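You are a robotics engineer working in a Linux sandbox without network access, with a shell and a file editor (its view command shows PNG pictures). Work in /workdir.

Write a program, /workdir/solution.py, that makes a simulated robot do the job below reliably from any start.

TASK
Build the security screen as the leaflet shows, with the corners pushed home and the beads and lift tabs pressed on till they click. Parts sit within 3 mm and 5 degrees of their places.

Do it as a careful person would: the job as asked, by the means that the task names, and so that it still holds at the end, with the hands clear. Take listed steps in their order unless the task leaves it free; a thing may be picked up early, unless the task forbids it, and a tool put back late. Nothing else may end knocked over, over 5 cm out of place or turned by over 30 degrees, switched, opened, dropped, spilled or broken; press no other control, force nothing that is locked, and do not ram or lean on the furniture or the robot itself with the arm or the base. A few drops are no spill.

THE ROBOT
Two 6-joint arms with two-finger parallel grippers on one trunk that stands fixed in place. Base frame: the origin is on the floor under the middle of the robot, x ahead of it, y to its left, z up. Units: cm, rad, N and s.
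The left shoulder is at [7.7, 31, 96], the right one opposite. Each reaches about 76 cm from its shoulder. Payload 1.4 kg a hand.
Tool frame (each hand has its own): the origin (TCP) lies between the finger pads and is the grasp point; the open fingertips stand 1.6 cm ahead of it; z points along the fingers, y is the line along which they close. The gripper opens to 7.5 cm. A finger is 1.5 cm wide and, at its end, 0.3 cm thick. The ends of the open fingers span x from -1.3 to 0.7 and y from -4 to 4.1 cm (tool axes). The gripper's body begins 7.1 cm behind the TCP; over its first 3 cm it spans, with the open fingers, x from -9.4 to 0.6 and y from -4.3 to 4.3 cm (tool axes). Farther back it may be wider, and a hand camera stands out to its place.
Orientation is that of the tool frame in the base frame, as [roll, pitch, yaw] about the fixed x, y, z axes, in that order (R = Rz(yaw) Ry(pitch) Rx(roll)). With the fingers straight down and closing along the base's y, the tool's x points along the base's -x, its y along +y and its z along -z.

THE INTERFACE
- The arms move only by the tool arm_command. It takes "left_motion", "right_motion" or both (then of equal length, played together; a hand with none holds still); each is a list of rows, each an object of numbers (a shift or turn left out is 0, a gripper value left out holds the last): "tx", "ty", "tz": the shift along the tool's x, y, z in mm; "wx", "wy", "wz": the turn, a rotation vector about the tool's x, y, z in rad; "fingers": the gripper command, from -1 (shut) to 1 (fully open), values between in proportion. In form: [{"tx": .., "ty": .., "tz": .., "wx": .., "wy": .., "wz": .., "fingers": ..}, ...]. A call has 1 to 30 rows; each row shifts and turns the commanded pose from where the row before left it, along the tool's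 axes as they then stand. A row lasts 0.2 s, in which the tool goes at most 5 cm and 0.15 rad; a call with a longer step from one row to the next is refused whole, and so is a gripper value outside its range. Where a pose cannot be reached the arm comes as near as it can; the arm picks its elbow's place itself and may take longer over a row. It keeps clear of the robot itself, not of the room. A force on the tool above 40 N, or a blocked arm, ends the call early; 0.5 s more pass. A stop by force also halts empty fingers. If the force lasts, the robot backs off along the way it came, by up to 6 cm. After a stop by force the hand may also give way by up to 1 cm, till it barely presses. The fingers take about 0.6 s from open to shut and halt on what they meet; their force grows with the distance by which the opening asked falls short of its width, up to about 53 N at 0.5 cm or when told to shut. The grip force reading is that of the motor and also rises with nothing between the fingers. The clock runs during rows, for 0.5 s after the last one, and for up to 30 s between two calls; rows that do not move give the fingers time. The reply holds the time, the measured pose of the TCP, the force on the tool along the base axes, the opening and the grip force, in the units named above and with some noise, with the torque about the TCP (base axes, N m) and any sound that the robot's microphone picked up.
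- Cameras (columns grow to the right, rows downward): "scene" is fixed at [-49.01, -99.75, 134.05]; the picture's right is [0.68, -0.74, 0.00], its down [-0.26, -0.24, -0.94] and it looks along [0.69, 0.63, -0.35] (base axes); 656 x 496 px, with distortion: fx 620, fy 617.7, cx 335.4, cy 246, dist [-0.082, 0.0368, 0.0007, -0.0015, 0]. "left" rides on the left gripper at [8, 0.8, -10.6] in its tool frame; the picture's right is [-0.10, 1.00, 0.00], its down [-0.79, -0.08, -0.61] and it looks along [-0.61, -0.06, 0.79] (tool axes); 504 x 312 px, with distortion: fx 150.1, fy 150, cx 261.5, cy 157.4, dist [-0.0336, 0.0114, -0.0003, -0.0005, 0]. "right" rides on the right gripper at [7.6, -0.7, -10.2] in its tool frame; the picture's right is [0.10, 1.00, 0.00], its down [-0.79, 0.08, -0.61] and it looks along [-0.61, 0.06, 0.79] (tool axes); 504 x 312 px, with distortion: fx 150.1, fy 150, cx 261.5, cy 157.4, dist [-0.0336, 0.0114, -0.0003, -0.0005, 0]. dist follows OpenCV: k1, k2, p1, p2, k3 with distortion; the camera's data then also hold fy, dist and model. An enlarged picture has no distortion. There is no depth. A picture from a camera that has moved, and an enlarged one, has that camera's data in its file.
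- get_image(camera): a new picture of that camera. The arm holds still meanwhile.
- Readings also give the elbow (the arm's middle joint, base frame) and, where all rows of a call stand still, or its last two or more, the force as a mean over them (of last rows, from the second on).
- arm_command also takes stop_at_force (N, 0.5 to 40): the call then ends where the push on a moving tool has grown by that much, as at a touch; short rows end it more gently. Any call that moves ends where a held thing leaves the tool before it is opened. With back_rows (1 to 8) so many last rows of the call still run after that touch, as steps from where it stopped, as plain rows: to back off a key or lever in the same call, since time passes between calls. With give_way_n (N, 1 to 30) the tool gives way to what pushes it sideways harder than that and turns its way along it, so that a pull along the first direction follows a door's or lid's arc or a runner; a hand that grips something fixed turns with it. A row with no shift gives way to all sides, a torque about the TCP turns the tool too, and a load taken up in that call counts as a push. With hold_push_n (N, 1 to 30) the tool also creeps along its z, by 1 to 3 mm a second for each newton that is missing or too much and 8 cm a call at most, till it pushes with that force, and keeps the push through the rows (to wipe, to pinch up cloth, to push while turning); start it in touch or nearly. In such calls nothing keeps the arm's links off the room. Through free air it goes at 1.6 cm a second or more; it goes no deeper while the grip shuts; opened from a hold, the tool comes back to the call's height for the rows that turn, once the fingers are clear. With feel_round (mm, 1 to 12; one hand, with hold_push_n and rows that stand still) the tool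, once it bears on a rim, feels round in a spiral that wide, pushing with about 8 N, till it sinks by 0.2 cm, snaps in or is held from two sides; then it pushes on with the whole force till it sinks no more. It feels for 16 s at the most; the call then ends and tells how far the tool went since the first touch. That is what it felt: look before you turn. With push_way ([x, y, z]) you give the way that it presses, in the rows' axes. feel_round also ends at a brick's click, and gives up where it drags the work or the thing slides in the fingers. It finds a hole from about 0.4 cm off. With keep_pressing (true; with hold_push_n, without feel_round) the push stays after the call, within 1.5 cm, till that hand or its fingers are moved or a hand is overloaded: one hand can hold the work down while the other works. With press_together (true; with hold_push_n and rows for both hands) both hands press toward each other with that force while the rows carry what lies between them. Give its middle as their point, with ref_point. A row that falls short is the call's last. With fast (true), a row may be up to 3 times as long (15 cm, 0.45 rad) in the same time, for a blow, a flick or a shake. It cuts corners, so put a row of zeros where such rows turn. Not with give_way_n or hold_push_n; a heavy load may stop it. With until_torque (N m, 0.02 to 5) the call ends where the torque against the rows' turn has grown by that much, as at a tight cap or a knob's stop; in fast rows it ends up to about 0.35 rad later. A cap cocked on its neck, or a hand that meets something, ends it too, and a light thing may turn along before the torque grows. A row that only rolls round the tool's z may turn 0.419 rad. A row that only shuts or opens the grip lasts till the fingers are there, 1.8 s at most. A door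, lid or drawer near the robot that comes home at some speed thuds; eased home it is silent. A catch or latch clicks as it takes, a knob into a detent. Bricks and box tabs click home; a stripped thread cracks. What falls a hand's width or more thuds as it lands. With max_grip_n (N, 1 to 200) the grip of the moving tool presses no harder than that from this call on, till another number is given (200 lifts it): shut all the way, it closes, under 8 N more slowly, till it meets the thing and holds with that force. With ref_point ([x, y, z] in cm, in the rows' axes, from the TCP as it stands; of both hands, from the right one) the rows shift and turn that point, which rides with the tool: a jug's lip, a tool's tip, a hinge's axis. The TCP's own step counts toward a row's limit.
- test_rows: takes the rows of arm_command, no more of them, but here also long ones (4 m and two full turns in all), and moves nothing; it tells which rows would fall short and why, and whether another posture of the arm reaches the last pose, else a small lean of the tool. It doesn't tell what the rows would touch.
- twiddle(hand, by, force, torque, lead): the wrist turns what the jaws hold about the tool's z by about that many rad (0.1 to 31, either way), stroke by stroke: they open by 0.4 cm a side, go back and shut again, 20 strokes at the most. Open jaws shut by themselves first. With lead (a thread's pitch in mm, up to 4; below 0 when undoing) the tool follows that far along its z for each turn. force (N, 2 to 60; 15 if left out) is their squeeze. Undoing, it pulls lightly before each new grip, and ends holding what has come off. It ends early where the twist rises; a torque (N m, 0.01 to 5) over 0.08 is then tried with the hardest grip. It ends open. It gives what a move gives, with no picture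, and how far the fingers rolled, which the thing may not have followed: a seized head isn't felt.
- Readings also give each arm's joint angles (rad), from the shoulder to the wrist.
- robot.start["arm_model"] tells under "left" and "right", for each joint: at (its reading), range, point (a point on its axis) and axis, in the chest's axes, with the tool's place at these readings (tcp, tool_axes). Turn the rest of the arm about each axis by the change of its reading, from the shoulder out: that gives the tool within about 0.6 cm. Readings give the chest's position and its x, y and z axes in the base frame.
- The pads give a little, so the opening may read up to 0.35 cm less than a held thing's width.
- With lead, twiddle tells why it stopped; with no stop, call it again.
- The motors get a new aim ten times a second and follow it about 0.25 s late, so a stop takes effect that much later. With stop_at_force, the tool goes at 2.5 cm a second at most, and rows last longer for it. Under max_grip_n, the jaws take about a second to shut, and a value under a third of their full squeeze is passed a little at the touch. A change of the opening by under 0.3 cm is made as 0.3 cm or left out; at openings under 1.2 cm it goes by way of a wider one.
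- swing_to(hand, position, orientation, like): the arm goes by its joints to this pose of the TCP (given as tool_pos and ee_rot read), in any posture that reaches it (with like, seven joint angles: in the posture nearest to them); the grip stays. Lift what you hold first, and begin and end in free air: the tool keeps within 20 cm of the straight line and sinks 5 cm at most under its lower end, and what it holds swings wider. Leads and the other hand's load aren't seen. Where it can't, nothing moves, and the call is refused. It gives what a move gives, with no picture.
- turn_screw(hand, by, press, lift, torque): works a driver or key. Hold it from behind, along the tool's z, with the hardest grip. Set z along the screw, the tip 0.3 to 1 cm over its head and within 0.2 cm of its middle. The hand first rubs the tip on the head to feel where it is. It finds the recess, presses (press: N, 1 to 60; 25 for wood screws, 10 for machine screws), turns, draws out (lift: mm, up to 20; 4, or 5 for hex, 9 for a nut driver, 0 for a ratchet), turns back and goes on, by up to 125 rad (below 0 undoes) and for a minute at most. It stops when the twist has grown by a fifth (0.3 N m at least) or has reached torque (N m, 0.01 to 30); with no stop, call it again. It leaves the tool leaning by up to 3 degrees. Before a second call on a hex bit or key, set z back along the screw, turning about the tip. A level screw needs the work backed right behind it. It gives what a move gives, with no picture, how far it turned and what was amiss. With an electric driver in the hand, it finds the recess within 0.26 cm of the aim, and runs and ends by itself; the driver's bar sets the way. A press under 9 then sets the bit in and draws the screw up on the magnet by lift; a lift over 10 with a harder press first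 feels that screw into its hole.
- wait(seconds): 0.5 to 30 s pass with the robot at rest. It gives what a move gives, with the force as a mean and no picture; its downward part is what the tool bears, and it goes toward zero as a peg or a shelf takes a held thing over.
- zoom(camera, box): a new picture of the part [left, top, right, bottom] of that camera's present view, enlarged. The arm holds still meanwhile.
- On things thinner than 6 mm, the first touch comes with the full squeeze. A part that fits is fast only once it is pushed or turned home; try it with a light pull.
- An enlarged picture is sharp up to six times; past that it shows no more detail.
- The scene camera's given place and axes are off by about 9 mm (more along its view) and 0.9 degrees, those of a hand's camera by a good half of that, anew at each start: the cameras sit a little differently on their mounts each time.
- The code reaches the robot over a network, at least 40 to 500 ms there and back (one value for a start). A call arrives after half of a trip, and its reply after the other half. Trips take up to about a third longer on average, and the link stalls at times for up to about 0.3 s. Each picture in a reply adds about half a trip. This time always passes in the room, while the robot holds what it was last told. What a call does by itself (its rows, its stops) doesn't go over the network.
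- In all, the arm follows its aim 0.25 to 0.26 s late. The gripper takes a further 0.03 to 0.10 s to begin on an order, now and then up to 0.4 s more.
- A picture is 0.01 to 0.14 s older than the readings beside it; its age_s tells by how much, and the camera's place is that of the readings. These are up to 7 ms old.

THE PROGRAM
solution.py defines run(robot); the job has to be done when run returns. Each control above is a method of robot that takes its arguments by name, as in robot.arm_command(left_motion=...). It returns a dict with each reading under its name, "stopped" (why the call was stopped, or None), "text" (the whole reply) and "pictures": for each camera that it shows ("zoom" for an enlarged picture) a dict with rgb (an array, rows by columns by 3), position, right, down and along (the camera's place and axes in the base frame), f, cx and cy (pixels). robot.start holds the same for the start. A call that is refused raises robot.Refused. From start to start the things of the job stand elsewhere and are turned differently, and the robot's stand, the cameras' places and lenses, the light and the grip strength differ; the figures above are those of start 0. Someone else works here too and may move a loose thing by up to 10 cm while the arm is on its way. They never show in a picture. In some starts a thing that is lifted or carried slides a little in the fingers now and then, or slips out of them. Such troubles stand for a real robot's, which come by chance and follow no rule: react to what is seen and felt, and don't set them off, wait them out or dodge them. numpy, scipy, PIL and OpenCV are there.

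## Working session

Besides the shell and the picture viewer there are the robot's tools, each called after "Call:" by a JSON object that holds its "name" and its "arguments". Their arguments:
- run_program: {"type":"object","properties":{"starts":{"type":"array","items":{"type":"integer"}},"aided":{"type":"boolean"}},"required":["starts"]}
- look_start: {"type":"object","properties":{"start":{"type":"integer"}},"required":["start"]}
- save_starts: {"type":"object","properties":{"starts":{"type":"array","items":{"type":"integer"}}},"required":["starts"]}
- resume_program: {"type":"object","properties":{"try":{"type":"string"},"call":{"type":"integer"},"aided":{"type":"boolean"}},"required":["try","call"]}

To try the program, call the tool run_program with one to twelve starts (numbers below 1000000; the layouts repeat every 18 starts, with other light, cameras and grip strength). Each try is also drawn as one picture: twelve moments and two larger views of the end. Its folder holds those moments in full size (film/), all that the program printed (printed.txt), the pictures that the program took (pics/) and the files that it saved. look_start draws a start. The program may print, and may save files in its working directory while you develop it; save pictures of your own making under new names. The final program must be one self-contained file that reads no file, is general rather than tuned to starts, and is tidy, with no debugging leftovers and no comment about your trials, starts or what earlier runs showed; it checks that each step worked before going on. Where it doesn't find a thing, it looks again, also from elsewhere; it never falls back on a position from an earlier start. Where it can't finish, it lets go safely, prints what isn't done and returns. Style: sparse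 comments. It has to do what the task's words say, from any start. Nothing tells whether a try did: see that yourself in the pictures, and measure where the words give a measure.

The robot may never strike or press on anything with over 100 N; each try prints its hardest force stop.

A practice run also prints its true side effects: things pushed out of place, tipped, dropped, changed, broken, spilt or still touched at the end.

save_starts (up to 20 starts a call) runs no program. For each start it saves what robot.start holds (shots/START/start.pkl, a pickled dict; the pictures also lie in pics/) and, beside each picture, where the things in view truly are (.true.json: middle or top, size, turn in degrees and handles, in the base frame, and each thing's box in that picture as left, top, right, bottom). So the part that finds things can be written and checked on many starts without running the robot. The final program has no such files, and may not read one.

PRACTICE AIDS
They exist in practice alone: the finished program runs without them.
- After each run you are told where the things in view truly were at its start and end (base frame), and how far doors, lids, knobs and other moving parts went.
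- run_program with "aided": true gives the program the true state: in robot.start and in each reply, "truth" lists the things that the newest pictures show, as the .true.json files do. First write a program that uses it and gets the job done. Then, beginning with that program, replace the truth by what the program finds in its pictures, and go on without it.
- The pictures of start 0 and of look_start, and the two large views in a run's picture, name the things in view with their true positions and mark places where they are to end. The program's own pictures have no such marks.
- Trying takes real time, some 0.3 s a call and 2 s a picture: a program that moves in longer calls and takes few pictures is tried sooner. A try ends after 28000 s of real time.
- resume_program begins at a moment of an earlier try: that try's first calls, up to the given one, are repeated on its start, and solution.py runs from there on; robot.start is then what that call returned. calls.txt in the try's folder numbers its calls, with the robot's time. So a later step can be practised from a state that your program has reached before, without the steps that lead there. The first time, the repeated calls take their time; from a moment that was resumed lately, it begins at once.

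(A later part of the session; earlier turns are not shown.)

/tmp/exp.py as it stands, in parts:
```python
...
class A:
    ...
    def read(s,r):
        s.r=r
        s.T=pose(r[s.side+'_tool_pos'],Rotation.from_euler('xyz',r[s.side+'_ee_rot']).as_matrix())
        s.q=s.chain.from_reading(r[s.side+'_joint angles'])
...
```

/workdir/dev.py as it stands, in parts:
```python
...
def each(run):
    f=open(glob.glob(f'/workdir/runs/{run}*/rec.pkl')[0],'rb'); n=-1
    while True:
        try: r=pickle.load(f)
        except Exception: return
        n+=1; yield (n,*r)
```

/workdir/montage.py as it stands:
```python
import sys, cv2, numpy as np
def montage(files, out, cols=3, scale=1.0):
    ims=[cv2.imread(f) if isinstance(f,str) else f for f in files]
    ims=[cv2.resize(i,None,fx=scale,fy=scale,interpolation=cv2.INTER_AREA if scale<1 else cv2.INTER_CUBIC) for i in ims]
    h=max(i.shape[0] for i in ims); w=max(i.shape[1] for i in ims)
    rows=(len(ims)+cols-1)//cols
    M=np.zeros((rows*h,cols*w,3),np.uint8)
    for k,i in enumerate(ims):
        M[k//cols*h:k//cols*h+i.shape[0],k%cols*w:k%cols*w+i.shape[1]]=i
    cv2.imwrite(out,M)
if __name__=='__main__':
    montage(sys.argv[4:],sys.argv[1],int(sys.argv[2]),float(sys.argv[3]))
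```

View /workdir/v/a.png

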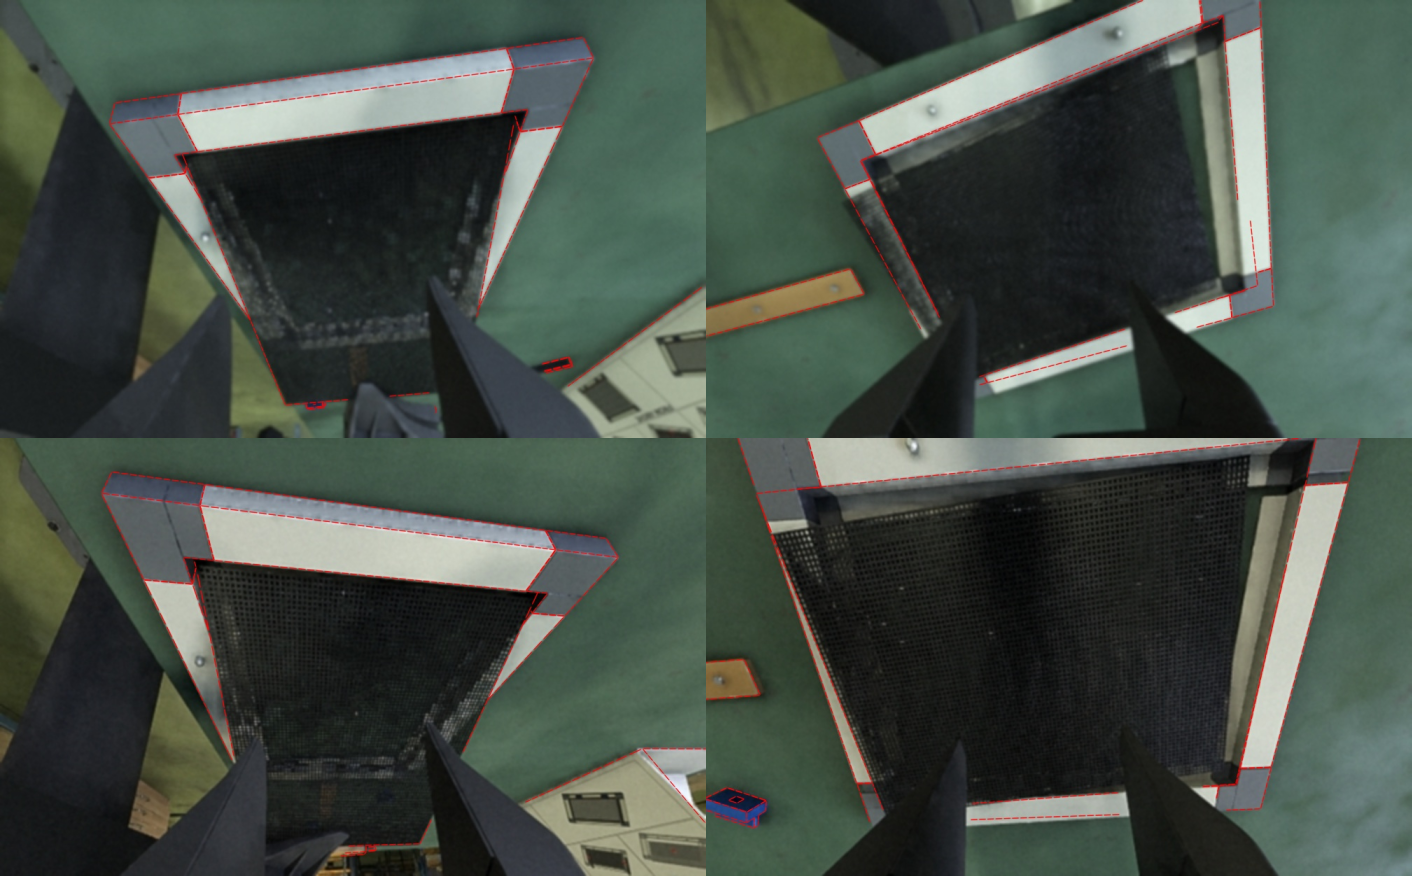

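```bash
cd /workdir && cat dev.py && python3 - <<'E'
exec(open('/workdir/dev.py').read())
for run,a,b in (('026_start46',960,975),('026_start47',933,948)):
    for i,(name,k,r) in enumerate(each(run)):
        if a<=i<=b: print(i,name,[(x,len(v)) for x,v in k.items() if 'motion' in x],r.get('right_tool_pos'),r.get('right_width'),r.get('left_tool_pos'))
        if i>b: break
E
```

```text
import glob,os
os.environ['OPENBLAS_NUM_THREADS']='1'
import cv2; cv2.setNumThreads(1)
OFFLINE=True
for _f in sorted(glob.glob('/workdir/src/*.py'))+['/workdir/harness.py']: exec(compile(open(_f).read(),_f,'exec'))
import json,sys,pickle,time
from montage import montage
def truth_things(s):
    th={}
    for c in ['scene','left','right']:
        for t in json.load(open(f'/workdir/shots/{s}/pics/000_{c}.true.json'))['things']: th[(t['name'],tuple(t['centre']))]=t
    return list(th.values())
class Fake:
    def __init__(s,n): s.start=pickle.load(open(f'/workdir/shots/{n}/start.pkl','rb'))
def records(run):
    f=open(glob.glob(f'/workdir/runs/{run}*/rec.pkl')[0],'rb'); out=[]
    while True:
        try: out.append(pickle.load(f))
        except Exception: return out
def decoded(r):
    return dict(r,pictures={c:dict(p,rgb=cv2.imdecode(p['rgb'],1)) for c,p in r['pictures'].items()})
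COL={WHITE:(230,230,230),GREY:(140,140,140),BLACK:(20,20,20),BROWN:(30,70,140),BLUE:(220,90,30),WOOD:(70,150,200),MESH:(60,60,60),PAPER:(150,190,200),UNKNOWN:(200,100,200)}
def topview(bodies,k=6,hands=(),label=''):
    im=np.full((int(75*k),int(140*k),3),(85,120,80),np.uint8)
    px=lambda p:(np.c_[70-p[:,1],85-p[:,0]]*k).astype(np.int32)
    for v in range(10,90,10): cv2.line(im,*map(tuple,px(np.array([[v,-70],[v,70]])).tolist()),(100,135,95)); cv2.putText(im,str(v),(0,int((85-v)*k)),0,0.35,(255,255,255))
    for v in range(-60,70,10): cv2.line(im,*map(tuple,px(np.array([[10,v],[85,v]])).tolist()),(100,135,95)); cv2.putText(im,str(v),(int((70-v)*k),10),0,0.35,(255,255,255))
    for b in sorted(bodies,key=lambda b:b.points[:,2].max()):
        for s in b.shape.solids:
            h=cv2.convexHull(px(apply(b.T,s.points))); cv2.fillPoly(im,[h],COL[b.paint]); cv2.polylines(im,[h],True,(0,0,0))
    for h in hands:
        for b in arm_balls(h,h.true_q[None],h.T[None])[0]: cv2.circle(im,tuple(px(b[None])[0].tolist()),int(b[3]*k),(0,200,255))
    cv2.putText(im,label,(30,30),0,0.6,(255,255,255))
    return im
def each(run):
    f=open(glob.glob(f'/workdir/runs/{run}*/rec.pkl')[0],'rb'); n=-1
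    while True:
        try: r=pickle.load(f)
        except Exception: return
        n+=1; yield (n,*r)Traceback (most recent call last):
  File "<stdin>", line 3, in <module>
ValueError: too many values to unpack (expected 3)
```

```bash
cd /workdir && python3 - <<'E'
exec(open('/workdir/dev.py').read())
for run,a,b in (('026_start46',962,975),('026_start47',934,948)):
    for i,name,k,r in each(run):
        if a<=i<=b and name=='arm_command': print(i,[(x[0],len(v)) for x,v in k.items() if 'motion' in x],r.get('right_tool_pos'),r.get('right_width'),r.get('left_tool_pos'))
        if i>b: break
E
```

```text
962 [('l', 1)] [39.23, 14.74, 83.71] 0.1 [39.82, 37.34, 76.76]
963 [('r', 1)] [39.23, 14.81, 83.89] 1.51 [39.82, 37.37, 76.78]
964 [('r', 1)] [39.24, 14.85, 83.99] 3.02 [39.82, 37.37, 76.78]
965 [('r', 1)] [39.27, 14.86, 84.01] 5.02 [39.82, 37.37, 76.77]
966 [('r', 14)] [39.78, 14.96, 80.57] 5.02 [39.82, 37.38, 76.77]
967 [('l', 4)] [39.74, 15.0, 80.56] 5.02 [39.78, 37.32, 80.36]
968 [('r', 29)] [15.08, -53.84, 100.48] 5.02 [39.83, 37.37, 80.4]
971 [('l', 17)] [15.02, -53.88, 100.48] 5.02 [42.61, 22.9, 86.38]
934 [('l', 1)] [40.7, 21.19, 82.72] 0.1 [41.44, 44.07, 76.95]
935 [('r', 1)] [40.81, 21.16, 82.82] 1.51 [41.44, 44.07, 76.97]
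936 [('r', 1)] [40.81, 21.16, 82.84] 3.01 [41.44, 44.07, 76.97]
937 [('r', 1)] [40.81, 21.17, 82.85] 5.02 [41.44, 44.07, 76.97]
938 [('r', 15)] [39.9, 20.47, 78.46] 5.02 [41.45, 44.08, 76.97]
939 [('l', 4)] [39.9, 20.48, 78.47] 5.02 [41.43, 43.88, 80.5]
940 [('r', 30)] [19.47, -51.87, 98.69] 5.02 [41.47, 43.89, 80.49]
941 [('r', 2)] [16.92, -51.52, 99.59] 5.02 [41.47, 43.89, 80.5]
943 [('l', 5)] [16.89, -51.55, 99.61] 5.02 [44.15, 29.57, 81.61]
```

```bash
cd /workdir && cat src/d_edges.py src/f_world.py
```

```text
# ---------------------------------------------------------------- matching shapes to pictures

TABLE, WHITE, GREY, BLACK, BROWN, BLUE, WOOD, MESH, PAPER, UNKNOWN = range(10)
PAINT = {"studded rail": WHITE, "top rail": WHITE, "short rail": WHITE, "corner": GREY, "short bead": BLACK,
         "black bead": BLACK, "brown bead": BROWN, "tab": BLUE, "fence": WOOD, "stand": WOOD, "mesh": MESH,
         "leaflet": PAPER, "finger": BLACK}
OPPONENT = np.array([[1 / 3, 1 / 3, 1 / 3], [1, -1, 0], [0, -1, 1]], np.float32)
NOMINAL = np.log(np.array([(70, 100, 75), (190, 190, 170), (85, 88, 85), (28, 28, 28), (110, 60, 30), (30, 65, 130),
                           (170, 125, 60), (58, 63, 62), (150, 140, 105), (70, 100, 75)]) + 8.0) @ OPPONENT.T


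class Body:
    """A shape placed relative to its parent: the room (None), a hand, or a body that it is fast on."""

    def __init__(self, name, rel, shape=None, parent=None):
        self.name, self.rel, self.parent = name, rel, parent
        self.shape = shape or SHAPES[name]
        self.paint = PAINT.get(name, UNKNOWN)
        self.slot, self.riders = None, []

    @property
    def T(self):
        return self.rel if self.parent is None else self.parent.T @ self.rel

    @property
    def fast(self):
        return isinstance(self.parent, Body)

    @property
    def group(self):
        """The body and the loose ones that go along when it is moved."""
        return [self] + self.riders

    @property
    def points(self):
        return apply(self.T, self.shape.points)

    @property
    def middle(self):
        return apply(self.T, self.shape.middle)


class Picture:
    def __init__(self, data):
        rgb = cv2.GaussianBlur(data["rgb"].astype(np.float32), (0, 0), 0.6)
        self.rgb = rgb
        self.f, self.centre = data["f"], np.array([data["cx"], data["cy"]])
        self.size = np.array(rgb.shape[1::-1])
        u, _, v = np.linalg.svd(np.c_[data["right"], data["down"], data["along"]])
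        self.given = pose(data["position"], u @ v)

    def pixels(self, local):
        return local[..., :2] / np.maximum(local[..., 2:], 0.1) * self.f + self.centre

    def rays(self, pixels):
        xy = (pixels - self.centre) / self.f
        return np.concatenate([xy, np.ones(xy.shape[:-1] + (1,))], -1)

    def shows(self, pixels, margin=0):
        return ((pixels >= margin) & (pixels <= self.size - 1 - margin)).all(-1)

    def sample(self, pixels, image=None):
        grid = pixels.reshape(len(pixels), -1, 2).astype(np.float32)
        values = cv2.remap(self.rgb if image is None else image, grid, None, cv2.INTER_LINEAR,
                           borderMode=cv2.BORDER_REPLICATE)
        return values.reshape(pixels.shape[:-1] + (-1,))

    def tones(self, rgb):
        return np.log(rgb + 8) @ OPPONENT.T


def trace(camera, rays, bodies, grow=0.0):
    """Depth and index of the first body on each ray (camera axes, unit depth); index -1 for none."""
    depth, first = np.full(len(rays), np.inf), np.full(len(rays), -1)
    for index, body in enumerate(bodies):
        seen = inv(camera) @ body.T
        eye = inv(seen)[:3, 3]
        for solid in body.shape.solids:
            local = apply(seen, solid.points)
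            if local[:, 2].max() <= 0:
                continue
            near = slice(None)
            if local[:, 2].min() > 0.1:
                xy = local[:, :2] / local[:, 2:]
                spare = 2 * max(grow, 0) / local[:, 2].min()
                (x0, y0), (x1, y1) = xy.min(0) - spare, xy.max(0) + spare
                near = np.flatnonzero((rays[:, 0] > x0) & (rays[:, 0] < x1) & (rays[:, 1] > y0) & (rays[:, 1] < y1))
                if not len(near):
                    continue
            entry = solid.entry(eye, rays[near] @ seen[:3, :3], grow)
            first[near] = np.where(entry < depth[near], index, first[near])
            depth[near] = np.minimum(entry, depth[near])
    return depth, first


def segments(picture, camera, bodies, length=14):
    """The bodies' edges cut into pieces of about that many pixels: ends (body, camera axes), body and edge."""
    own, local, owner, edge = [], [], [], []
    for index, body in enumerate(bodies):
        seen = inv(camera) @ body.T
        edges = body.shape.edges
        ends = apply(seen, edges)
        span = norm(edges[:, 1] - edges[:, 0]) * picture.f / np.maximum(ends[..., 2].mean(1), 8)
        span = np.minimum(span, norm(np.diff(picture.pixels(ends), axis=1)[:, 0]))
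        count = np.ceil(span / length).astype(int)
        which = np.repeat(np.arange(len(edges)), count)
        step = np.arange(len(which)) - (np.cumsum(count) - count)[which]
        share = (step[:, None] + [0.1, 0.9]) / count[which, None]
        own.append(edges[which, :1] + share[..., None] * (edges[which, 1:] - edges[which, :1]))
        local.append(apply(seen, own[-1]))
        owner.append(np.full(len(which), index))
        edge.append(which + 200 * index)
    return [np.concatenate(column) for column in (own, local, owner, edge)]


class Matches:
    """The pieces of edge that a picture should show, and the places across them where it does show one."""

    def __init__(self, picture, camera, bodies, screens):
        self.picture, self.bodies = picture, bodies
        own, local, owner, edge = segments(picture, camera, bodies)
        pixels = picture.pixels(local)
        length = norm(pixels[:, 1] - pixels[:, 0])
        keep = np.flatnonzero((local[..., 2] > 3).all(1) & picture.shows(pixels, 3).all(1) & (length > 3))
        depth, _ = trace(camera, picture.rays(pixels[keep]).reshape(-1, 3), bodies + screens, -0.01)
        keep = keep[(depth.reshape(-1, 2) > local[keep, :, 2]).all(1)]
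        normal = unit((pixels[keep, 1] - pixels[keep, 0])[:, ::-1] * [1, -1])
        beside = pixels[keep].mean(1)[:, None] + normal[:, None] * np.array([[-1.5], [1.5]])
        _, first = trace(camera, picture.rays(beside).reshape(-1, 3), bodies + screens)
        paints = np.array([b.paint for b in bodies + screens] + [TABLE])[first].reshape(-1, 2)
        known = (paints != UNKNOWN).all(1)
        keep, self.normal, self.paints = keep[known], normal[known], paints[known]
        self.point, self.owner, self.ends = own[keep].mean(1), owner[keep], pixels[keep]
        lattice = (self.paints == MESH).any(1) & (picture.f > 10 * local[keep, 0, 2])
        self.outline = (self.paints[:, 0] != self.paints[:, 1]) & ~lattice
        self.weight = np.minimum(length[keep] / 11, 1) / (1 + np.bincount(edge[keep])[edge[keep]] / 4)
        self.place = self.trust = np.zeros((len(keep), 1))

    def search(self, reach):
        if not len(self.point):
            return self
        offsets = np.arange(-reach - 3, reach + 4)
        line = self.ends[:, :1] + np.linspace(0, 1, 7)[:, None] * (self.ends[:, 1:] - self.ends[:, :1])
        profile = self.picture.sample(line[:, :, None] + offsets[:, None] * self.normal[:, None, None]).mean(1)
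        slope = norm(profile[:, 2:] - profile[:, :-2]) / 2
        before, peak, after = slope[:, 1:-3], slope[:, 2:-2], slope[:, 3:-1]
        shift = np.clip((before - after) / np.minimum(2 * (before + after - 2 * peak), -1e-6), -0.5, 0.5)
        tones = self.picture.tones(profile)
        change = (tones[:, 5:-1] - tones[:, 1:-5]) * [1, 2, 2]
        strength = norm(change) ** 2
        trust = ((peak >= before) & (peak > after)) * strength / (strength + 0.04)
        expected = (NOMINAL[self.paints[:, 1]] - NOMINAL[self.paints[:, 0]]) * [1, 2, 2]
        agree = np.clip(0.3 + (unit(change) * unit(expected)[:, None]).sum(-1), 0.01, 1)
        trust *= np.where(self.outline[:, None], agree, 0.3)
        best = np.argsort(-trust, axis=1)[:, :5]
        self.trust = np.take_along_axis(trust, best, 1)
        middle = (self.ends.mean(1) * self.normal).sum(1)
        self.place = np.take_along_axis(offsets[3:-3] + shift, best, 1) + middle[:, None]
        return self

    def project(self, camera):
        """Updates the points' places in the base frame, the pixels gained per cm there, and the pixels off."""
        poses = np.array([b.T for b in self.bodies])[self.owner]
        self.world = np.einsum("nij,nj->ni", poses[:, :3, :3], self.point) + poses[:, :3, 3]
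        local = apply(inv(camera), self.world)
        self.off = self.place - (self.picture.pixels(local) * self.normal).sum(1)[:, None]
        gain = np.c_[self.normal, -(self.normal * local[:, :2]).sum(1) / local[:, 2]] * self.picture.f / local[:, 2:]
        self.gain = gain @ camera[:3, :3].T
        self.floor = np.hypot(0.9, 0.025 * norm(gain))
        return self

    def twist_gain(self, T):
        return np.c_[self.gain, np.cross(self.world - T[:3, 3], self.gain)]

    def residuals(self, blur):
        """Pixels off, and the support (0 to 1) that the picture gives to each piece within that blur."""
        chance = self.trust * np.exp(-0.5 * (self.off / blur[:, None]) ** 2)
        chance *= (self.outline | (blur < 2.5 * self.floor))[:, None]
        total = chance.sum(1)
        return (chance * self.off).sum(1) / (total + 1e-9), total / (total + 0.1)


# ---------------------------------------------------------------- what is known about the bench

def resting(body, T, level=TOP):
    """The pose in which a body let go at T comes to lie at that level."""
    axis = np.argmax(abs(T[2, :3]))
    up = T[:3, axis] * np.sign(T[2, axis])
    R = rot(unit(np.cross(up, UP)) * np.arccos(min(up[2], 1))) @ T[:3, :3]
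    position = apply(T, body.shape.middle) - R @ body.shape.middle
    return pose((*position[:2], level - (body.shape.points @ R[2]).min()), R)


class World:
    """One Gaussian estimate of both arms' errors and of every body's pose, corrected by each picture."""

    def __init__(self, robot):
        self.robot = robot
        self.hands = self.left, self.right = Hand(robot, "left"), Hand(robot, "right")
        size = len(ARM_SPREAD)
        self.left.slot, self.right.slot = slice(0, size), slice(size, 2 * size)
        # In the middle posture the joints' offsets turn the tool, but don't shift it.
        spread = np.diag(ARM_SPREAD)
        spread[BASE, OFFSET] = -self.left.chain.jacobian(MID_POSTURE)[:3] * ARM_SPREAD[OFFSET]
        self.cov = np.kron(np.eye(2), spread @ spread.T)
        self.bodies = []
        self.pictures = []
        self.leads = []

    def other(self, hand):
        return self.right if hand is self.left else self.left

    def named(self, *names):
        return [b for b in self.bodies if b.name in names]

    def add(self, body):
        taken = {b.slot.start for b in self.bodies}
        start = next(index for index in itertools.count(self.right.slot.stop, 6) if index not in taken)
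        body.slot = slice(start, start + 6)
        self.cov = np.pad(self.cov, (0, max(0, start + 6 - len(self.cov))))
        self.place(body, body.T)
        self.bodies.append(body)
        return body

    def spot(self, hand, bodies, shift, turn):
        """Adds bodies that were placed by way of that hand's camera, and so share its errors."""
        for body in bodies:
            self.add(body)
        ray = bodies[0].T[:3, 3] - hand.camera[:3, 3]
        twist, link = np.diag([0, 0, 0, 0, 0, 1.0]), np.eye(len(self.cov))
        twist[:3] = (np.eye(3) - np.outer(ray, UP) / ray[2]) @ np.c_[np.eye(3), np.cross(np.eye(3), bodies[0].T[:3, 3]).T]
        twist = twist @ hand.sensitivity()[1]
        for body in bodies:
            link[body.slot, hand.slot] = np.kron(np.eye(2), body.T[:3, :3].T) @ twist
        self.cov = link @ self.cov @ link.T
        self.doubt(bodies, shift, turn)

    def forget(self, body):
        self.bodies.remove(body)
        self.leads.append((body.paint, body.middle))

    def doubt(self, bodies, shift, turn, lying=True):
        """Allows for the bodies having moved as one. Lying bodies can only slide and spin."""
        spread = np.diag([shift, shift, 0, 0, 0, turn] if lying else [shift] * 3 + [turn] * 3)
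        centre = bodies[0].parent.T[:3, 3] if bodies[0].parent else np.mean([b.middle for b in bodies], axis=0)
        effect = np.zeros((len(self.cov), 6))
        for body in bodies:
            lever = np.eye(6)
            lever[:3, 3:] = np.cross(np.eye(3), body.T[:3, 3] - centre).T
            effect[body.slot] = np.kron(np.eye(2), body.T[:3, :3].T) @ lever @ spread
        self.cov += effect @ effect.T

    def loosen(self, bodies, shift, turn):
        """Allows for loosely joined bodies having moved, together and each for itself."""
        for some in [bodies] + [[body] for body in bodies]:
            self.doubt(some, shift, turn)

    def tie(self, bodies, measure, wanted, spread):
        """Takes in that a measure of those bodies' poses has the wanted values, within that spread."""
        value = measure()
        J = np.zeros((len(value), len(self.cov)))
        for body in bodies:
            kept = body.rel
            for index, step in enumerate(1e-4 * np.eye(6), body.slot.start):
                body.rel = kept @ nudged(np.eye(4), step)
                J[:, index] = (measure() - value) / 1e-4
            body.rel = kept
        gain = self.cov @ J.T @ np.linalg.inv(J @ self.cov @ J.T + np.diag(spread) ** 2)
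        self.cov -= gain @ J @ self.cov
        self.correct(self.state(), gain @ (wanted - value))

    def state(self):
        return [h.error.copy() for h in self.hands], [b.rel for b in self.bodies]

    def correct(self, state, step):
        for hand, error in zip(self.hands, state[0]):
            hand.error = error + step[hand.slot]
            hand.update()
        for body, place in zip(self.bodies, state[1]):
            body.rel = place @ nudged(np.eye(4), step[body.slot])

    def saved(self):
        return self.bodies[:], self.state(), self.cov.copy()

    def restore(self, saved):
        self.bodies, self.cov = saved[0][:], saved[2].copy()
        self.correct(saved[1], np.zeros(len(self.cov)))

    def place(self, body, T, parent=None):
        body.rel, body.parent = T if parent is None else inv(parent.T) @ T, parent
        self.cov[body.slot], self.cov[:, body.slot] = 0, 0

    def hold(self, hand, body):
        hand.held = body
        for member in body.group:
            self.place(member, member.T, hand)
        self.loosen(body.group, 0.09, 0.015)

    def let_go(self, hand, level=TOP):
        body, hand.held = hand.held, None
        for member in body.group:
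            self.place(member, resting(member, member.T, level))
        self.loosen(body.group, 0.15, 0.02)
        body.riders = []

    def screens(self, hand):
        other = self.other(hand)
        return hand.covers + other.covers + [hand.palm, other.palm, other.boom]

    def shoot(self, hand, points=None, most=3.6):
        """A picture from the hand's camera, enlarged to show those points."""
        lens = self.robot.start["pictures"][hand.side]
        size = np.array(lens["rgb"].shape[1::-1], float)
        low, high = np.zeros(2), size
        if points is not None:
            local = apply(inv(hand.camera), points)
            xy = local[:, :2] / np.maximum(local[:, 2:], 1)
            square = np.minimum((xy ** 2).sum(1, keepdims=True), 3)
            bent = xy * (1 + lens["dist"][0] * square + lens["dist"][1] * square ** 2)
            pixels = np.clip(bent * lens["f"] + [lens["cx"], lens["cy"]], 0, size)
            span = size * np.clip(((np.ptp(pixels, axis=0) + 24) / size).max(), 1 / most, 1)
            low = np.clip((pixels.min(0) + pixels.max(0) - span) / 2, 0, size - span)
            high = low + span
        return self.zoom(hand, np.r_[low, high])

    def zoom(self, hand, corners):
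        reply = self.robot.zoom(camera=hand.side, box=[int(round(v)) for v in corners])
        return Picture(reply["pictures"]["zoom"])

    def look(self, hand, *subjects, wide=True):
        hand.calm()
        self.pictures = [self.shoot(hand, points) for points in [None] * wide + list(subjects)]
        if self.bodies:
            self.fit(hand, self.pictures)

    def age(self):
        """The arms' unexplained slack fades as they move."""
        for hand in self.hands:
            keep = np.exp(-norm(hand.q - hand.looked_from) / 0.5)
            index = np.arange(len(self.cov))[hand.slot][SLACK]
            self.cov[index] *= keep
            self.cov[:, index] *= keep
            self.cov[index, index] += (1.02 - keep ** 2) * ARM_SPREAD[SLACK] ** 2
            hand.error[SLACK] *= keep
            hand.looked_from = hand.q
            hand.update()

    def jacobian(self, hand, matches, sensitivity):
        J = np.zeros((len(matches.point), len(self.cov)))
        J[:, hand.slot] = -matches.twist_gain(ORIGIN) @ sensitivity[hand][1]
        for index in np.unique(matches.owner):
            body, rows = matches.bodies[index], matches.owner == index
            body = body.parent if body.fast else body
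            if body.slot:
                J[rows, body.slot] = matches.twist_gain(body.T)[rows] @ np.kron(np.eye(2), body.T[:3, :3])
            if body.parent:
                J[rows, body.parent.slot] += matches.twist_gain(ORIGIN)[rows] @ sensitivity[body.parent][0]
        return J

    def fit(self, hand, pictures, bodies=None, screens=None):
        self.age()
        bodies = self.bodies if bodies is None else bodies
        screens = self.screens(hand) if screens is None else screens
        state = self.state()
        sensitivity = {h: h.sensitivity() for h in self.hands if h is hand or h.held}
        step, identity = np.zeros(len(self.cov)), np.eye(len(self.cov))
        for stage in ((1.3, 1.0, 0.8, 0.6), (0.45, 0.33, 0.25, 0.18), (0.12, 0.06, 0, 0)):
            found = []
            for picture in pictures:
                matches = Matches(picture, hand.camera, bodies, screens).project(hand.camera)
                J = self.jacobian(hand, matches, sensitivity)
                spread = np.clip(np.sqrt(np.abs((J @ self.cov * J).sum(1))), 2, 25)
                found.append((matches.search(int(min(2.2 * stage[0] * spread.max(initial=0), 45)) + 4), J, spread))
            for share in stage:
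                H, g = np.zeros_like(self.cov), np.zeros(len(self.cov))
                for matches, J, spread in found:
                    blur = np.maximum(matches.project(hand.camera).floor, share * spread)
                    off, support = matches.residuals(blur)
                    weight = support * matches.weight / blur ** 2 * (2 if share else 1)
                    H += J.T @ (J * weight[:, None])
                    g += J.T @ (weight * off)
                step = self.cov @ np.linalg.solve(identity + H @ self.cov, g + H @ step)
                self.correct(state, step)
        cov = np.linalg.solve(identity + self.cov @ H, self.cov)
        self.cov = (cov + cov.T) / 2

    def agreement(self, hand, pictures, bodies):
        """How far (0 to 1) the pictures bear out the bodies' edges in the worst direction, how much edge they
        should show, and the weight of the evidence."""
        screens = [b for b in self.bodies if b not in bodies] + self.screens(hand)
        seen, borne, amount, evidence = np.zeros((3, 3)), np.zeros((3, 3)), 0.0, 0.0
        centre = pose(np.mean([b.middle for b in bodies], axis=0))
        size = max(norm(b.points - centre[:3, 3]).max() for b in bodies)
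        for picture in pictures:
            matches = Matches(picture, hand.camera, bodies, screens).search(5).project(hand.camera)
            support = matches.residuals(matches.floor)[1]
            J = matches.twist_gain(centre)[:, [0, 1, 5]] / norm(matches.gain)[:, None] * [1, 1, 2 / size]
            weight = matches.weight * (matches.outline | (support > 0.5))
            seen += J.T @ (J * weight[:, None])
            borne += J.T @ (J * (weight * support)[:, None])
            amount += weight.sum()
            evidence += matches.weight @ (support - 0.15 - 0.25 * matches.outline)
        mean = np.trace(borne) / (np.trace(seen) + 1e-6)
        worst = np.linalg.eigvals(np.linalg.solve(seen + 0.5 * np.eye(3), borne + 0.5 * mean * np.eye(3))).real.min()
        return worst, amount, evidence

    def strays(self, hand):
        """The bodies of which the last wide picture shows little where it should show their outline."""
        matches = Matches(self.pictures[0], hand.camera, self.bodies, self.screens(hand) + [ROBOT])
        support = matches.search(5).project(hand.camera).residuals(np.hypot(matches.floor, 0.2 * norm(matches.gain)))[1]
        weight = matches.weight * matches.outline * (unit(hand.camera[:3, 3] - matches.world)[:, 2] > 0.55)
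        shown, due = (np.bincount(matches.owner, weight * share, len(self.bodies)) for share in (support, 1))
        return [body for body, some, most in zip(self.bodies, shown, due) if some < 0.35 * most - 0.6]

    def refit(self, hand, bodies, spread, lying):
        """Fits the last pictures again with more freedom for those bodies, and keeps the better result."""
        saved, before = self.saved(), self.agreement(hand, self.pictures, bodies)[2]
        self.doubt(bodies, spread, spread / 6, lying)
        self.fit(hand, self.pictures)
        if self.agreement(hand, self.pictures, bodies)[2] < before:
            self.restore(saved)

    def calibrate_camera(self, hand):
        """Finds the camera's place on the hand from the outline of the fingers."""
        for width, most in ((3.0, 1.0), (3.0, 2.0), (5.0, 3.6), (OPEN, 3.6)):
            if abs(hand.width - width) > 0.3:
                hand.set_width(width)
            fingers = [Body("finger", cover.rel, FINGERS[s], hand) for s, cover in zip((-1, 1), hand.covers)]
            cuff = Body("cuff", np.eye(4), Shape(box((-10, 1), (-8, 8), (-9, -3.2), False)), hand)
            self.pictures = [self.shoot(hand, apply(hand.T, [(0, 0, 0)]), most)]
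            self.fit(hand, self.pictures, fingers, [cuff])
```

```bash
cd /workdir && cat src/j_find.py; sed -n 45,133p src/c_shapes.py; cat src/h_grips.py; grep -n "def take" -A22 src/i_handle.py
```

```text
# ---------------------------------------------------------------- finding things

KIT = {"studded rail": 1, "top rail": 1, "short rail": 2, "corner": 4, "short bead": 2, "black bead": 1,
       "brown bead": 1, "tab": 2, "fence": 1, "stand": 1, "mesh": 1}
CELL, PLAN = 0.25, (272, 576)
CELLS = grid((16, 84, CELL), (-72, 72, CELL), TOP + 1).reshape(*PLAN, 3)
# Each paint's tone against the table's, how thin a patch of it may be (cells), and what it may be part of.
PATCHES = [((0, 0, 0), 0, ()),
           ((0.82, 0.21, 0.13), 4, ("top rail", "short rail")),
           ((0.25, 0.17, 0.19), 4, ("corner",)),
           ((0.3, 0.46, -0.16), 3, ("fence", "stand", "brown bead")),
           ((-0.48, 0.16, 0.16), 3, ("short bead", "black bead")),
           ((-0.03, -0.2, 0.6), 3, ("tab",))]
TAB_LIES = [np.eye(4), pose((0, 1, 0.8), rot((PI / 2, 0, 0)))]
LONGER = {"short rail": [("top rail", -3.5), ("top rail", 3.5)], "short bead": [("black bead", -2.3), ("black bead", 2.3)]}
IN_STAND = pose((0, 0.1, 8.95), rot((PI / 2, 0, 0)))
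# From where the left hand looks the table over: position, heading, tilt. The right hand mirrors them.
LOOKOUTS = [((30, 30, 96), 0, 0), ((38, 45, 96), 0.9, 0.1), ((52, 40, 99), 0.5, 0.55), ((47, 30, 96.5), 0, 0.25),
            ((45, 32, 96), -1.5, 0.1), ((48, 12, 99), -0.2, 0.5), ((38, 8, 96), -0.9, 0.1), ((30, 15, 96), -0.3, -0.05)]


def at_level(eye, points, level):
    """Where the lines of sight through those points cross that level."""
    return eye + (points - eye) * ((level - eye[2]) / (points[..., 2:] - eye[2]))


class Chart:
    """A picture redrawn as a plan of the table, with each cell's tone against that of the table round it."""

    def __init__(self, picture, camera, screens):
        self.camera, self.local = camera, apply(inv(camera), CELLS)
        pixels = picture.pixels(self.local)
        seen = (self.local[..., 2] > 3) & picture.shows(pixels, 1) & (unit(camera[:3, 3] - CELLS)[..., 2] > 0.55)
        seen[seen] = trace(camera, picture.rays(pixels[seen]), screens)[0] > self.local[seen, 2]
        tones = picture.tones(picture.sample(pixels))
        green = seen & (tones[..., 1] < -0.1) & (tones[..., 2] > -0.45)
        table = np.median(tones[green], axis=0) if green.any() else NOMINAL[TABLE]
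        for lightness in (0, 3, 3):
            weight = (seen * np.exp(-norm((tones - table) * [lightness, 12, 10]) ** 2) + 1e-6)[::4, ::4, None]
            means = cv2.GaussianBlur(np.dstack([tones[::4, ::4] * weight, weight]), (0, 0), 3)
            table = cv2.resize(means[..., :3] / means[..., 3:], PLAN[::-1])
        self.seen, self.tones = seen, tones - table

    def patches(self, known):
        """Each new patch of one paint: what it may be, its cells in camera axes, and whether all of it is in view."""
        kinds = np.argmin([norm((self.tones - tone) * [0.35, 1, 1]) for tone, _, _ in PATCHES], axis=0)
        kinds *= self.seen
        kinds[kinds > 0] *= trace(self.camera, (self.local / self.local[..., 2:])[kinds > 0], known, 0.15)[1] < 0
        rim = ndimage.binary_dilation(~self.seen)
        for kind, (_, thin, names) in enumerate(PATCHES[1:], 1):
            labels = ndimage.label(ndimage.binary_opening(kinds == kind, np.ones((thin, thin))))[0]
            for label, part in enumerate(ndimage.find_objects(labels), 1):
                cells = labels[part] == label
                if 2.5 < cells.sum() * CELL ** 2 < 150:
                    yield names, self.local[part][cells], not rim[part][cells].any()

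    def leaflet(self):
        """The pose that best puts paper inside the leaflet's lower edge and corners, and table outside them."""
        paper = np.where(self.seen, np.clip((self.tones[..., 1] - 0.13) * 15, -1, 1), 0)
        inner = np.vstack([grid((1, 2), (-20, 21, 2)), grid((0.5, 3, 0.25), (-20, 21, 40))])
        outer = np.vstack([grid((-2, -1), (-20, 21, 2)), grid((0, 2.5, 0.25), (-23.5, 24, 47))])
        places, best = grid((55, 80), (-30, 31), TOP), (0.5, None)
        for yaw in np.arange(-0.3, 0.31, 0.04):
            dots = places[:, None] + np.vstack([inner, outer]) @ rot(yaw * UP).T
            index = ((dots - CELLS[0, 0])[..., :2] / CELL).astype(int).clip(0, np.array(PLAN) - 1)
            scores = (paper[index[..., 0], index[..., 1]] * np.repeat([1, -1], len(inner))).mean(1)
            if scores.max() > best[0]:
                best = scores.max(), pose(places[scores.argmax()], rot(yaw * UP))
        return best[1]


def guesses(names, patch, eye):
    """The ways in which the named things could lie so as to be seen as that patch."""
    found = []
    for name in names:
        for lie in TAB_LIES if name == "tab" else [np.eye(4)]:
            dots = apply(lie, SHAPES[name].dots)
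            height = min(dots[:, 2].max(), HEIGHT + 2 * (name == "stand")) - 0.2
            cells = at_level(eye, patch[::3], TOP + height)[:, :2]
            centre = cells.mean(0)
            yaw = np.arctan2(*np.linalg.svd(cells - centre, full_matrices=False)[2][0, ::-1])
            face = grid((-11, 11.1, 0.4), (-2.8, 4.5, 0.4))
            face = face[SHAPES[name].gap(apply(inv(lie), [face + 0.1 * UP, face + 0.8 * UP])).min(0) < 0]
            for side in (-1, 0, 1) if name == "stand" else (0,):
                shown = face[face[:, 1] * side >= 0]
                poses = [flat(*centre, yaw + turn, TOP) @ pose(-shown.mean(0) * [1, 1, 0]) for turn in np.arange(24) * PI / 12]
                gaps = [cdist(apply(T, shown)[:, :2], cells) for T in poses]
                misses = np.array([np.sqrt(np.mean(gap.min(0) ** 2) + np.mean(gap.min(1) ** 2)) for gap in gaps])
                best = (misses <= np.roll(misses, 1)) & (misses <= np.roll(misses, -1)) | (name == "tab")
                step, end = (3, 24) if name == "tab" else (1, 24 if name in RAILS + ("corner",) else 12)
                found += [(misses[i], name, poses[i] @ lie) for i in range(0, end, step) if best[i]]
    least = min(miss for miss, _, _ in found)
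    found = [(name, T) for miss, name, T in found if miss < min(least + 0.2, 0.75)]
    return found + [(longer, T @ pose(end * X_AXIS)) for name, T in found for longer, end in LONGER.get(name, ())]


def shading(picture, camera, pixels, bodies, screens):
    """How uneven in tone the faces of the bodies and the table are, and what share of the first is not table."""
    rays = picture.rays(pixels)
    depth, first = trace(camera, rays, bodies + screens)
    tones, own = picture.tones(picture.rgb[pixels[:, 1], pixels[:, 0]]) * [1, 1.5, 1.5], first == 0
    if own.sum() < 20 or (first < 0).sum() < 20:
        return 1, 0
    hits = apply(inv(bodies[0].T) @ camera, rays[own] * (depth[own, None] - 0.02))
    faces = np.where(first < 0, 6, 7)
    faces[own] = bodies[0].shape.gap(hits[:, None] + 0.01 * np.vstack([np.eye(3), -np.eye(3)])).argmax(1)
    spread = sum(norm(tones[faces == face] - np.median(tones[faces == face], axis=0)).sum() for face in set(faces))
    return spread / len(pixels), (norm((tones[own] - np.median(tones[first < 0], axis=0)) * [0.4, 1, 1]) > 0.17).mean()


Trial = namedtuple("Trial", "merit score filled body world")


class Finder(Handler):
    def missing(self):
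        return [name for name, count in KIT.items() if len(self.world.named(name)) < count]

    def survey(self):
        """Looks the table over from above everything that may stand on it."""
        for hand in self.world.hands:
            self.world.calibrate_camera(hand)
            self.park(hand)
        for hand in self.world.hands:
            for (x, y, z), heading, tilt in LOOKOUTS:
                self.travel(hand, pose((x, y * hand.out, z), facing(heading * hand.out, tilt)))
                for body in self.world.bodies:
                    self.world.doubt([body], 0.15, 0.01)
                self.scan(hand)
            self.park(hand)

    def find_missing(self):
        """Follows up the leads on what is missing, and then searches the whole table."""
        world, visits = self.world, []
        while wanted := {PAINT[name] for name in self.missing()}:
            if len(visits) == 30:
                raise Failed("the %s can't be found" % self.missing()[0])
            leads = np.reshape([spot for paint, spot in world.leads if paint in wanted], (-1, 3))
            if world.named("fence"):
                leads = leads[self.on_table(leads)]
            spots = np.vstack([leads, grid((36, 61, 24), (-45, 46, 30), TOP)])
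            promise = (cdist(spots, leads) < 6) @ (0.97 ** np.arange(len(leads))[::-1]) + 0.1
            spot = spots[np.argmax(promise * 0.25 ** sum(norm(spots - visited) < 8 for visited, _ in visits))]
            eyes = [eye for visited, eye in visits if norm(spot - visited) < 8]
            hand = world.left if spot[1] > (0, -20, 20)[len(eyes) % 3] else world.right
            self.vantage(hand, np.vstack([leads[norm(leads - spot) < 10], around(spot, 12)]), eyes)
            self.scan(hand)
            visits.append((spot, hand.camera[:3, 3]))
        world.leads = []

    def scan(self, hand):
        """Looks for things that are not known yet."""
        world = self.world
        self.inspect(hand, [])
        wide = world.pictures[0]
        chart = Chart(wide, hand.camera, world.screens(hand) + [ROBOT] + world.named("mesh", "leaflet"))
        if not world.named("leaflet") and (T := chart.leaflet()) is not None:
            self.identify(hand, wide, [("leaflet", T)])
        for names, local, whole in chart.patches(world.bodies):
            patch, eye = apply(hand.camera, local), hand.camera[:3, 3]
            wanted = {name.replace("studded", "top") for name in self.missing()} & set(names)
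            if not wanted or (trace(hand.camera, local / local[:, 2:], world.bodies, 0.5)[1] < 0).mean() < 0.6:
                continue
            count = len(world.bodies)
            if whole and (world.named("stand") or "short bead" not in names) and (options := guesses(names, patch, eye)):
                self.identify(hand, world.shoot(hand, np.vstack([patch, around(patch.mean(0), 6)]), 4), options)
            world.leads += [(paint, patch.mean(0)) for paint in {PAINT[name] for name in wanted}]
            for body in world.bodies[count:]:
                world.leads = [lead for lead in world.leads if body.shape.gap(apply(inv(body.T), lead[1])) > 2]

    def identify(self, hand, picture, options):
        """Fits each option to the picture, and takes the best in if the picture leaves no doubt about it."""
        world, trials, before, wanted = self.world, [], self.world.saved(), self.missing() + ["leaflet"]
        screens = world.bodies + world.screens(hand)
        corners = picture.pixels(np.vstack([apply(inv(hand.camera) @ T, SHAPES[name].points) for name, T in options]))
        region = cv2.fillConvexPoly(np.zeros(picture.rgb.shape[:2], np.uint8), cv2.convexHull(corners.astype(np.int32)), 1)
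        pixels = np.argwhere(cv2.dilate(region, np.ones((15, 15))))[:, ::-1]
        pixels = self.random.permutation(pixels)[:2500]
        for name, T in options:
            bodies = [Body(name, T)] + [Body("mesh", T @ IN_STAND)] * (name == "stand")
            world.spot(hand, bodies, 0.3 + 0.6 * (name in FIXTURES), 0.2 if name in ("corner", "tab") else 0.02)
            if bodies[1:]:
                world.doubt(bodies[1:], 0.2, 0.02, lying=False)
            world.fit(hand, [picture], bodies, screens)
            score, _, evidence = world.agreement(hand, [picture], bodies)
            blotch, filled = shading(picture, hand.camera, pixels, bodies, screens)
            trials.append(Trial(score * evidence / blotch ** 3, score, filled, bodies[0], world.saved()))
            world.restore(before)
        best = max(trials, key=lambda trial: trial.merit)
        body = best.body
        rival = max([t.merit for t in trials if cdist(t.body.points, body.points).min(1).max() > 0.5], default=0)
        world.restore(best.world)
        if body.name == "top rail":
            studs = self.studs(hand, picture, body)
            body.name = "studded rail" if studs > 0.2 else "top rail" if studs < 0.08 else None
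            body.shape = SHAPES[body.name or "top rail"]
        score, filled = (0.28, 0.95) if body.name == "leaflet" else (0.55, 0.8)
        if not (best.score > score and best.filled > filled and best.merit > 1.6 * rival and body.name in wanted):
            world.restore(before)

    def studs(self, hand, picture, rail):
        """How much more the top of a long rail is spotted where the studs would be than elsewhere."""
        spots = grid((-9, 10, 3), (0, 1), HEIGHT + 0.1)[:, None] + grid((-0.6, 0.61, 0.1), (-0.4, 0.41, 0.1))
        light = picture.tones(picture.sample(picture.pixels(apply(inv(hand.camera) @ rail.T, spots))))[..., 0]
        spotted = np.ptp(light.reshape(7, 13, 9), axis=1).max(1)
        return spotted[[1, 5]].mean() - np.median(spotted)
                if not any(norm(ends.mean(0) - e.mean(0)) < 0.02 for e in edges):
                    edges.append(ends)
        self.edges = np.array(edges).reshape(-1, 2, 3)
        dots = np.vstack([self.points] + [np.linspace(a, b, int(norm(b - a)) + 2) for s in solids for a, b in s.edges])
        self.dots = dots[np.unique(np.floor(dots / 0.7), axis=0, return_index=True)[1]]

    def gap(self, points):
        return np.min([s.gap(points) for s in self.solids], axis=0)


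def box(xs, ys, zs, sharp=True):
    return Solid(list(itertools.product(xs, ys, zs)), sharp)


def plate(xs, ys, height):
    """A low box, whose lower edges are lost in its shadow."""
    solid = box(xs, ys, (0, height))
    solid.edges = [edge for edge in solid.edges if edge[:, 2].min() > 0]
    return solid


def peg(x, y, radius, low, high):
    ring = [(x + radius * np.cos(a), y + radius * np.sin(a)) for a in np.arange(8) * PI / 4]
    return Solid([(*p, z) for p in ring for z in (low, high)], sharp=False)


LONG, SHORT, TUBE, HEIGHT, FLANGE, LEDGE = 21.6, 14.6, 2.0, 1.4, 1.2, 0.25
SHOULDER, TANG, STUD = 2.2, 2.2, 6.0


def rail_shape(length, studs=()):
    """Origin under the tube's middle, x along it, the flange towards +y."""
    xs = (-length / 2, length / 2)
    walls = [box(xs, ys, (0, HEIGHT)) for ys in ((-1, -0.82), (0.82, 1))]
    walls += [box(xs, (-1, 1), zs) for zs in ((0, 0.18), (HEIGHT - 0.18, HEIGHT))]
    core = box((xs[0] + 2.4, xs[1] - 2.4), (-1, 1), (0, HEIGHT), False)
    return Shape(*walls, core, plate(xs, (1, 1 + FLANGE), LEDGE), *[peg(x, 0, 0.25, HEIGHT, 1.9) for x in studs])


def corner_shape():
    """Origin under the crossing of the tubes' axes, tangs along +x and +y."""
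    tang = [(x, y * (0.78 - cut), 0.7 + z * (0.48 - cut)) for y in (-1, 1) for z in (-1, 1)
            for x, cut in ((SHOULDER, 0), (SHOULDER + TANG - 0.2, 0), (SHOULDER + TANG, 0.18))]
    return Shape(box((-1, SHOULDER), (-1, 1), (0, HEIGHT)), box((-1, 1), (1, SHOULDER), (0, HEIGHT)),
                 plate((1, SHOULDER), (1, SHOULDER), LEDGE), Solid(tang), Solid(np.array(tang)[:, [1, 0, 2]]))


def bead_shape(length):
    section = [(a * y, 0.6 + b * z) for y, z in ((0.55, 0.5), (0.45, 0.6)) for a in (-1, 1) for b in (-1, 1)]
    return Shape(Solid([(x, *p) for x in (-length / 2, length / 2) for p in section]))


def tab_shape():
    """Origin at the mouth of the hole for the stud, the fin up and along x."""
    xs, ys = (-1.4, 1.4), (-0.8, 0.8)
    foot = [box(*sides, (0, 0.6)) for s in (-1, 1) for sides in (((0.29 * s, 1.4 * s), ys), (xs, (0.29 * s, 0.8 * s)))]
    return Shape(*foot, box(xs, ys, (0.6, 1.0)), box(xs, (-0.17, 0.17), (1.0, 2.0)))


SHAPES = {
    "studded rail": rail_shape(LONG, (-STUD, STUD)),
    "top rail": rail_shape(LONG),
    "short rail": rail_shape(SHORT),
    "corner": corner_shape(),
    "short bead": bead_shape(16.8),
    "black bead": bead_shape(21.4),
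    "brown bead": bead_shape(21.4),
    "tab": tab_shape(),
    "fence": Shape(plate((-9.5, 9.5), (-1.1, 1.1), 0.4), *[peg(x, 0, 0.35, 0.4, 0.6) for x in (-7.5, 0, 7.5)]),
    "stand": Shape(box((-7, 7), (-2.8, 2.8), (0, 3.2))),
    "leaflet": Shape(Solid([(x, y, z) for y in (-21, 21) for x, z in ((0, 0), (9.65, 26.5), (19.3, 0))])),
    "mesh": Shape(box((-11.85, 11.85), (-8.35, 8.35), (0, 0.2))),
    "laid mesh": Shape(box((-12, 12), (-8.5, 8.5), (0, 0.2), False)),
}


def finger_shape(side, spare=0.0):
    """In tool axes, with the pad at y = 0."""
    levels = [(TIP + spare, 0.0, 0.27, -0.57), (-1.1, 0.02, 0.75, -2.85), (-4.7, 0.3, 2.23, -5.9), (-7.1, 0.3, 2.25, -9.5)]
    return Shape(*[Solid([(x, side * y, z) for z, inner, outer, back in pair for y in (inner - spare, outer + spare)
                          for x in (0.57 + spare, back - spare)], sharp=not spare) for pair in zip(levels, levels[1:])])


TIP = 1.6
FINGERS = {side: finger_shape(side) for side in (-1, 1)}
FINGER_COVERS = {side: finger_shape(side, 0.1) for side in (-1, 1)}
PALM = Shape(box((-9.8, 1.0), (-5, 5), (-9.6, -6.9), False), box((-7.8, -1), (-3.4, 3.4), (-27, -9), False))
CAMERA_BOOM = Shape(box((-1, 11), (-2.5, 2.5), (-14, -9.5), False))



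# ---------------------------------------------------------------- grips

X_AXIS, Y_AXIS = np.eye(3)[:2]
RAILS = ("studded rail", "top rail", "short rail")
BEADS = ("short bead", "black bead", "brown bead")
LOOSE = RAILS + BEADS + ("corner", "tab")
FIXTURES = ("fence", "stand", "leaflet")
TILTS = np.array([-25, -15, -7, 0, 7, 14, 21, 28, 35, 41]) * DEG
HOVER = 3.5
CLEAR = 0.2


class Grip:
    """A tool pose, relative to a body, at which the jaws close on it."""

    def __init__(self, rel, width, cost):
        self.rel, self.width, self.cost = rel, width, cost
        self.opening = width + 1.4


def tips_at(point, rotation, height):
    """The tool pose that has the fingertips round that point, their lowest corner at that height."""
    ends = np.array([(x, y, TIP) for x in (-0.57, 0.57) for y in (-0.27, 0.27)]) @ rotation.T
    position = point - rotation @ (0, 0, TIP - 0.4)
    position[2] = TOP + height - ends[:, 2].min()
    return pose(position, rotation)


def grips_at(body, middle, axis, width, height, cost=0.0, tilts=TILTS):
    """Grips that close along an axis of a lying body."""
    across, back = body.T[:3, :3] @ axis, inv(body.T)
    headings = np.arctan2(across[1], across[0]) + np.array([-PI / 2, PI / 2])
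    return [Grip(back @ tips_at(apply(body.T, middle), facing(heading, tilt), height), width, cost + 2 * tilt ** 2)
            for heading in headings for tilt in tilts]


def corner_grips(corner, axis):
    """Between the end of the tang along that axis and the face behind it."""
    return grips_at(corner, 1.7 * axis, axis, 5.4, 0.2)


def rail_grips(rail, place, cost=0.0):
    return [grip for height, extra in ((LEDGE + 0.17, 0), (0.65, 1.5))
            for grip in grips_at(rail, (place, 0, 0), Y_AXIS, TUBE, height, cost + extra)]


def all_grips(body):
    if body.name == "corner":
        return (corner_grips(body, X_AXIS) + grips_at(body, (3.3, 0, 0), Y_AXIS, 1.56, 0.2, 3)
                + corner_grips(body, Y_AXIS) + grips_at(body, (0, 3.3, 0), X_AXIS, 1.56, 0.2, 3))
    if body.name == "tab":
        return grips_at(body, (0, 0, 0.6), X_AXIS, 2.8, 0.25)
    grips = []
    for place in (body.shape.points[:, 0].max() - 1.3) * np.array([0, -0.3, 0.3, -0.65, 0.65, -1, 1]):
        cost = 0.04 * place ** 2
        grips += rail_grips(body, place, cost) if body.name in RAILS else grips_at(body, (place, 0, 0), Y_AXIS, 1.1, 0.25, cost)
    return grips
154:    def take(self, body, goals, grips=None, hands=None, ignore=()):
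155-        """Gets the body into a hand that can bring it to one of the goals, by way of the table if need be."""
156-        group = body.group
157-        grips = self.fitting(body, grips or all_grips(body))
158-        hands = hands or self.world.hands
159-        for _ in range(4):
160-            (_, grip, goal), hand = min(((self.best_way(body, h, grips, goals, ignore), h) for h in hands),
161-                                        key=lambda way: way[0][0])
162-            if grip:
163-                self.pick(hand, body, grip)
164-                return hand, goal
165-            wanted = [(h, self.usable(h, grips, goal, group + list(ignore))) for h in hands for goal in goals]
166-            wanted = [(h, some) for h, some in wanted if some]
167-            if not wanted:
168-                break
169-            self.relay(body, wanted, self.footprint(body, goals[0]))
170-        raise Failed("no grip brings the %s to its place" % body.name)
171-
172-    def clear(self, dots, ignore=()):
173-        """Moves loose parts off those places."""
174-        for _ in range(10):
175-            loose = [b for b in self.in_the_way(dots, 2.6, ignore) if b.name not in FIXTURES + ("mesh",)]
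176-            if not loose:
```

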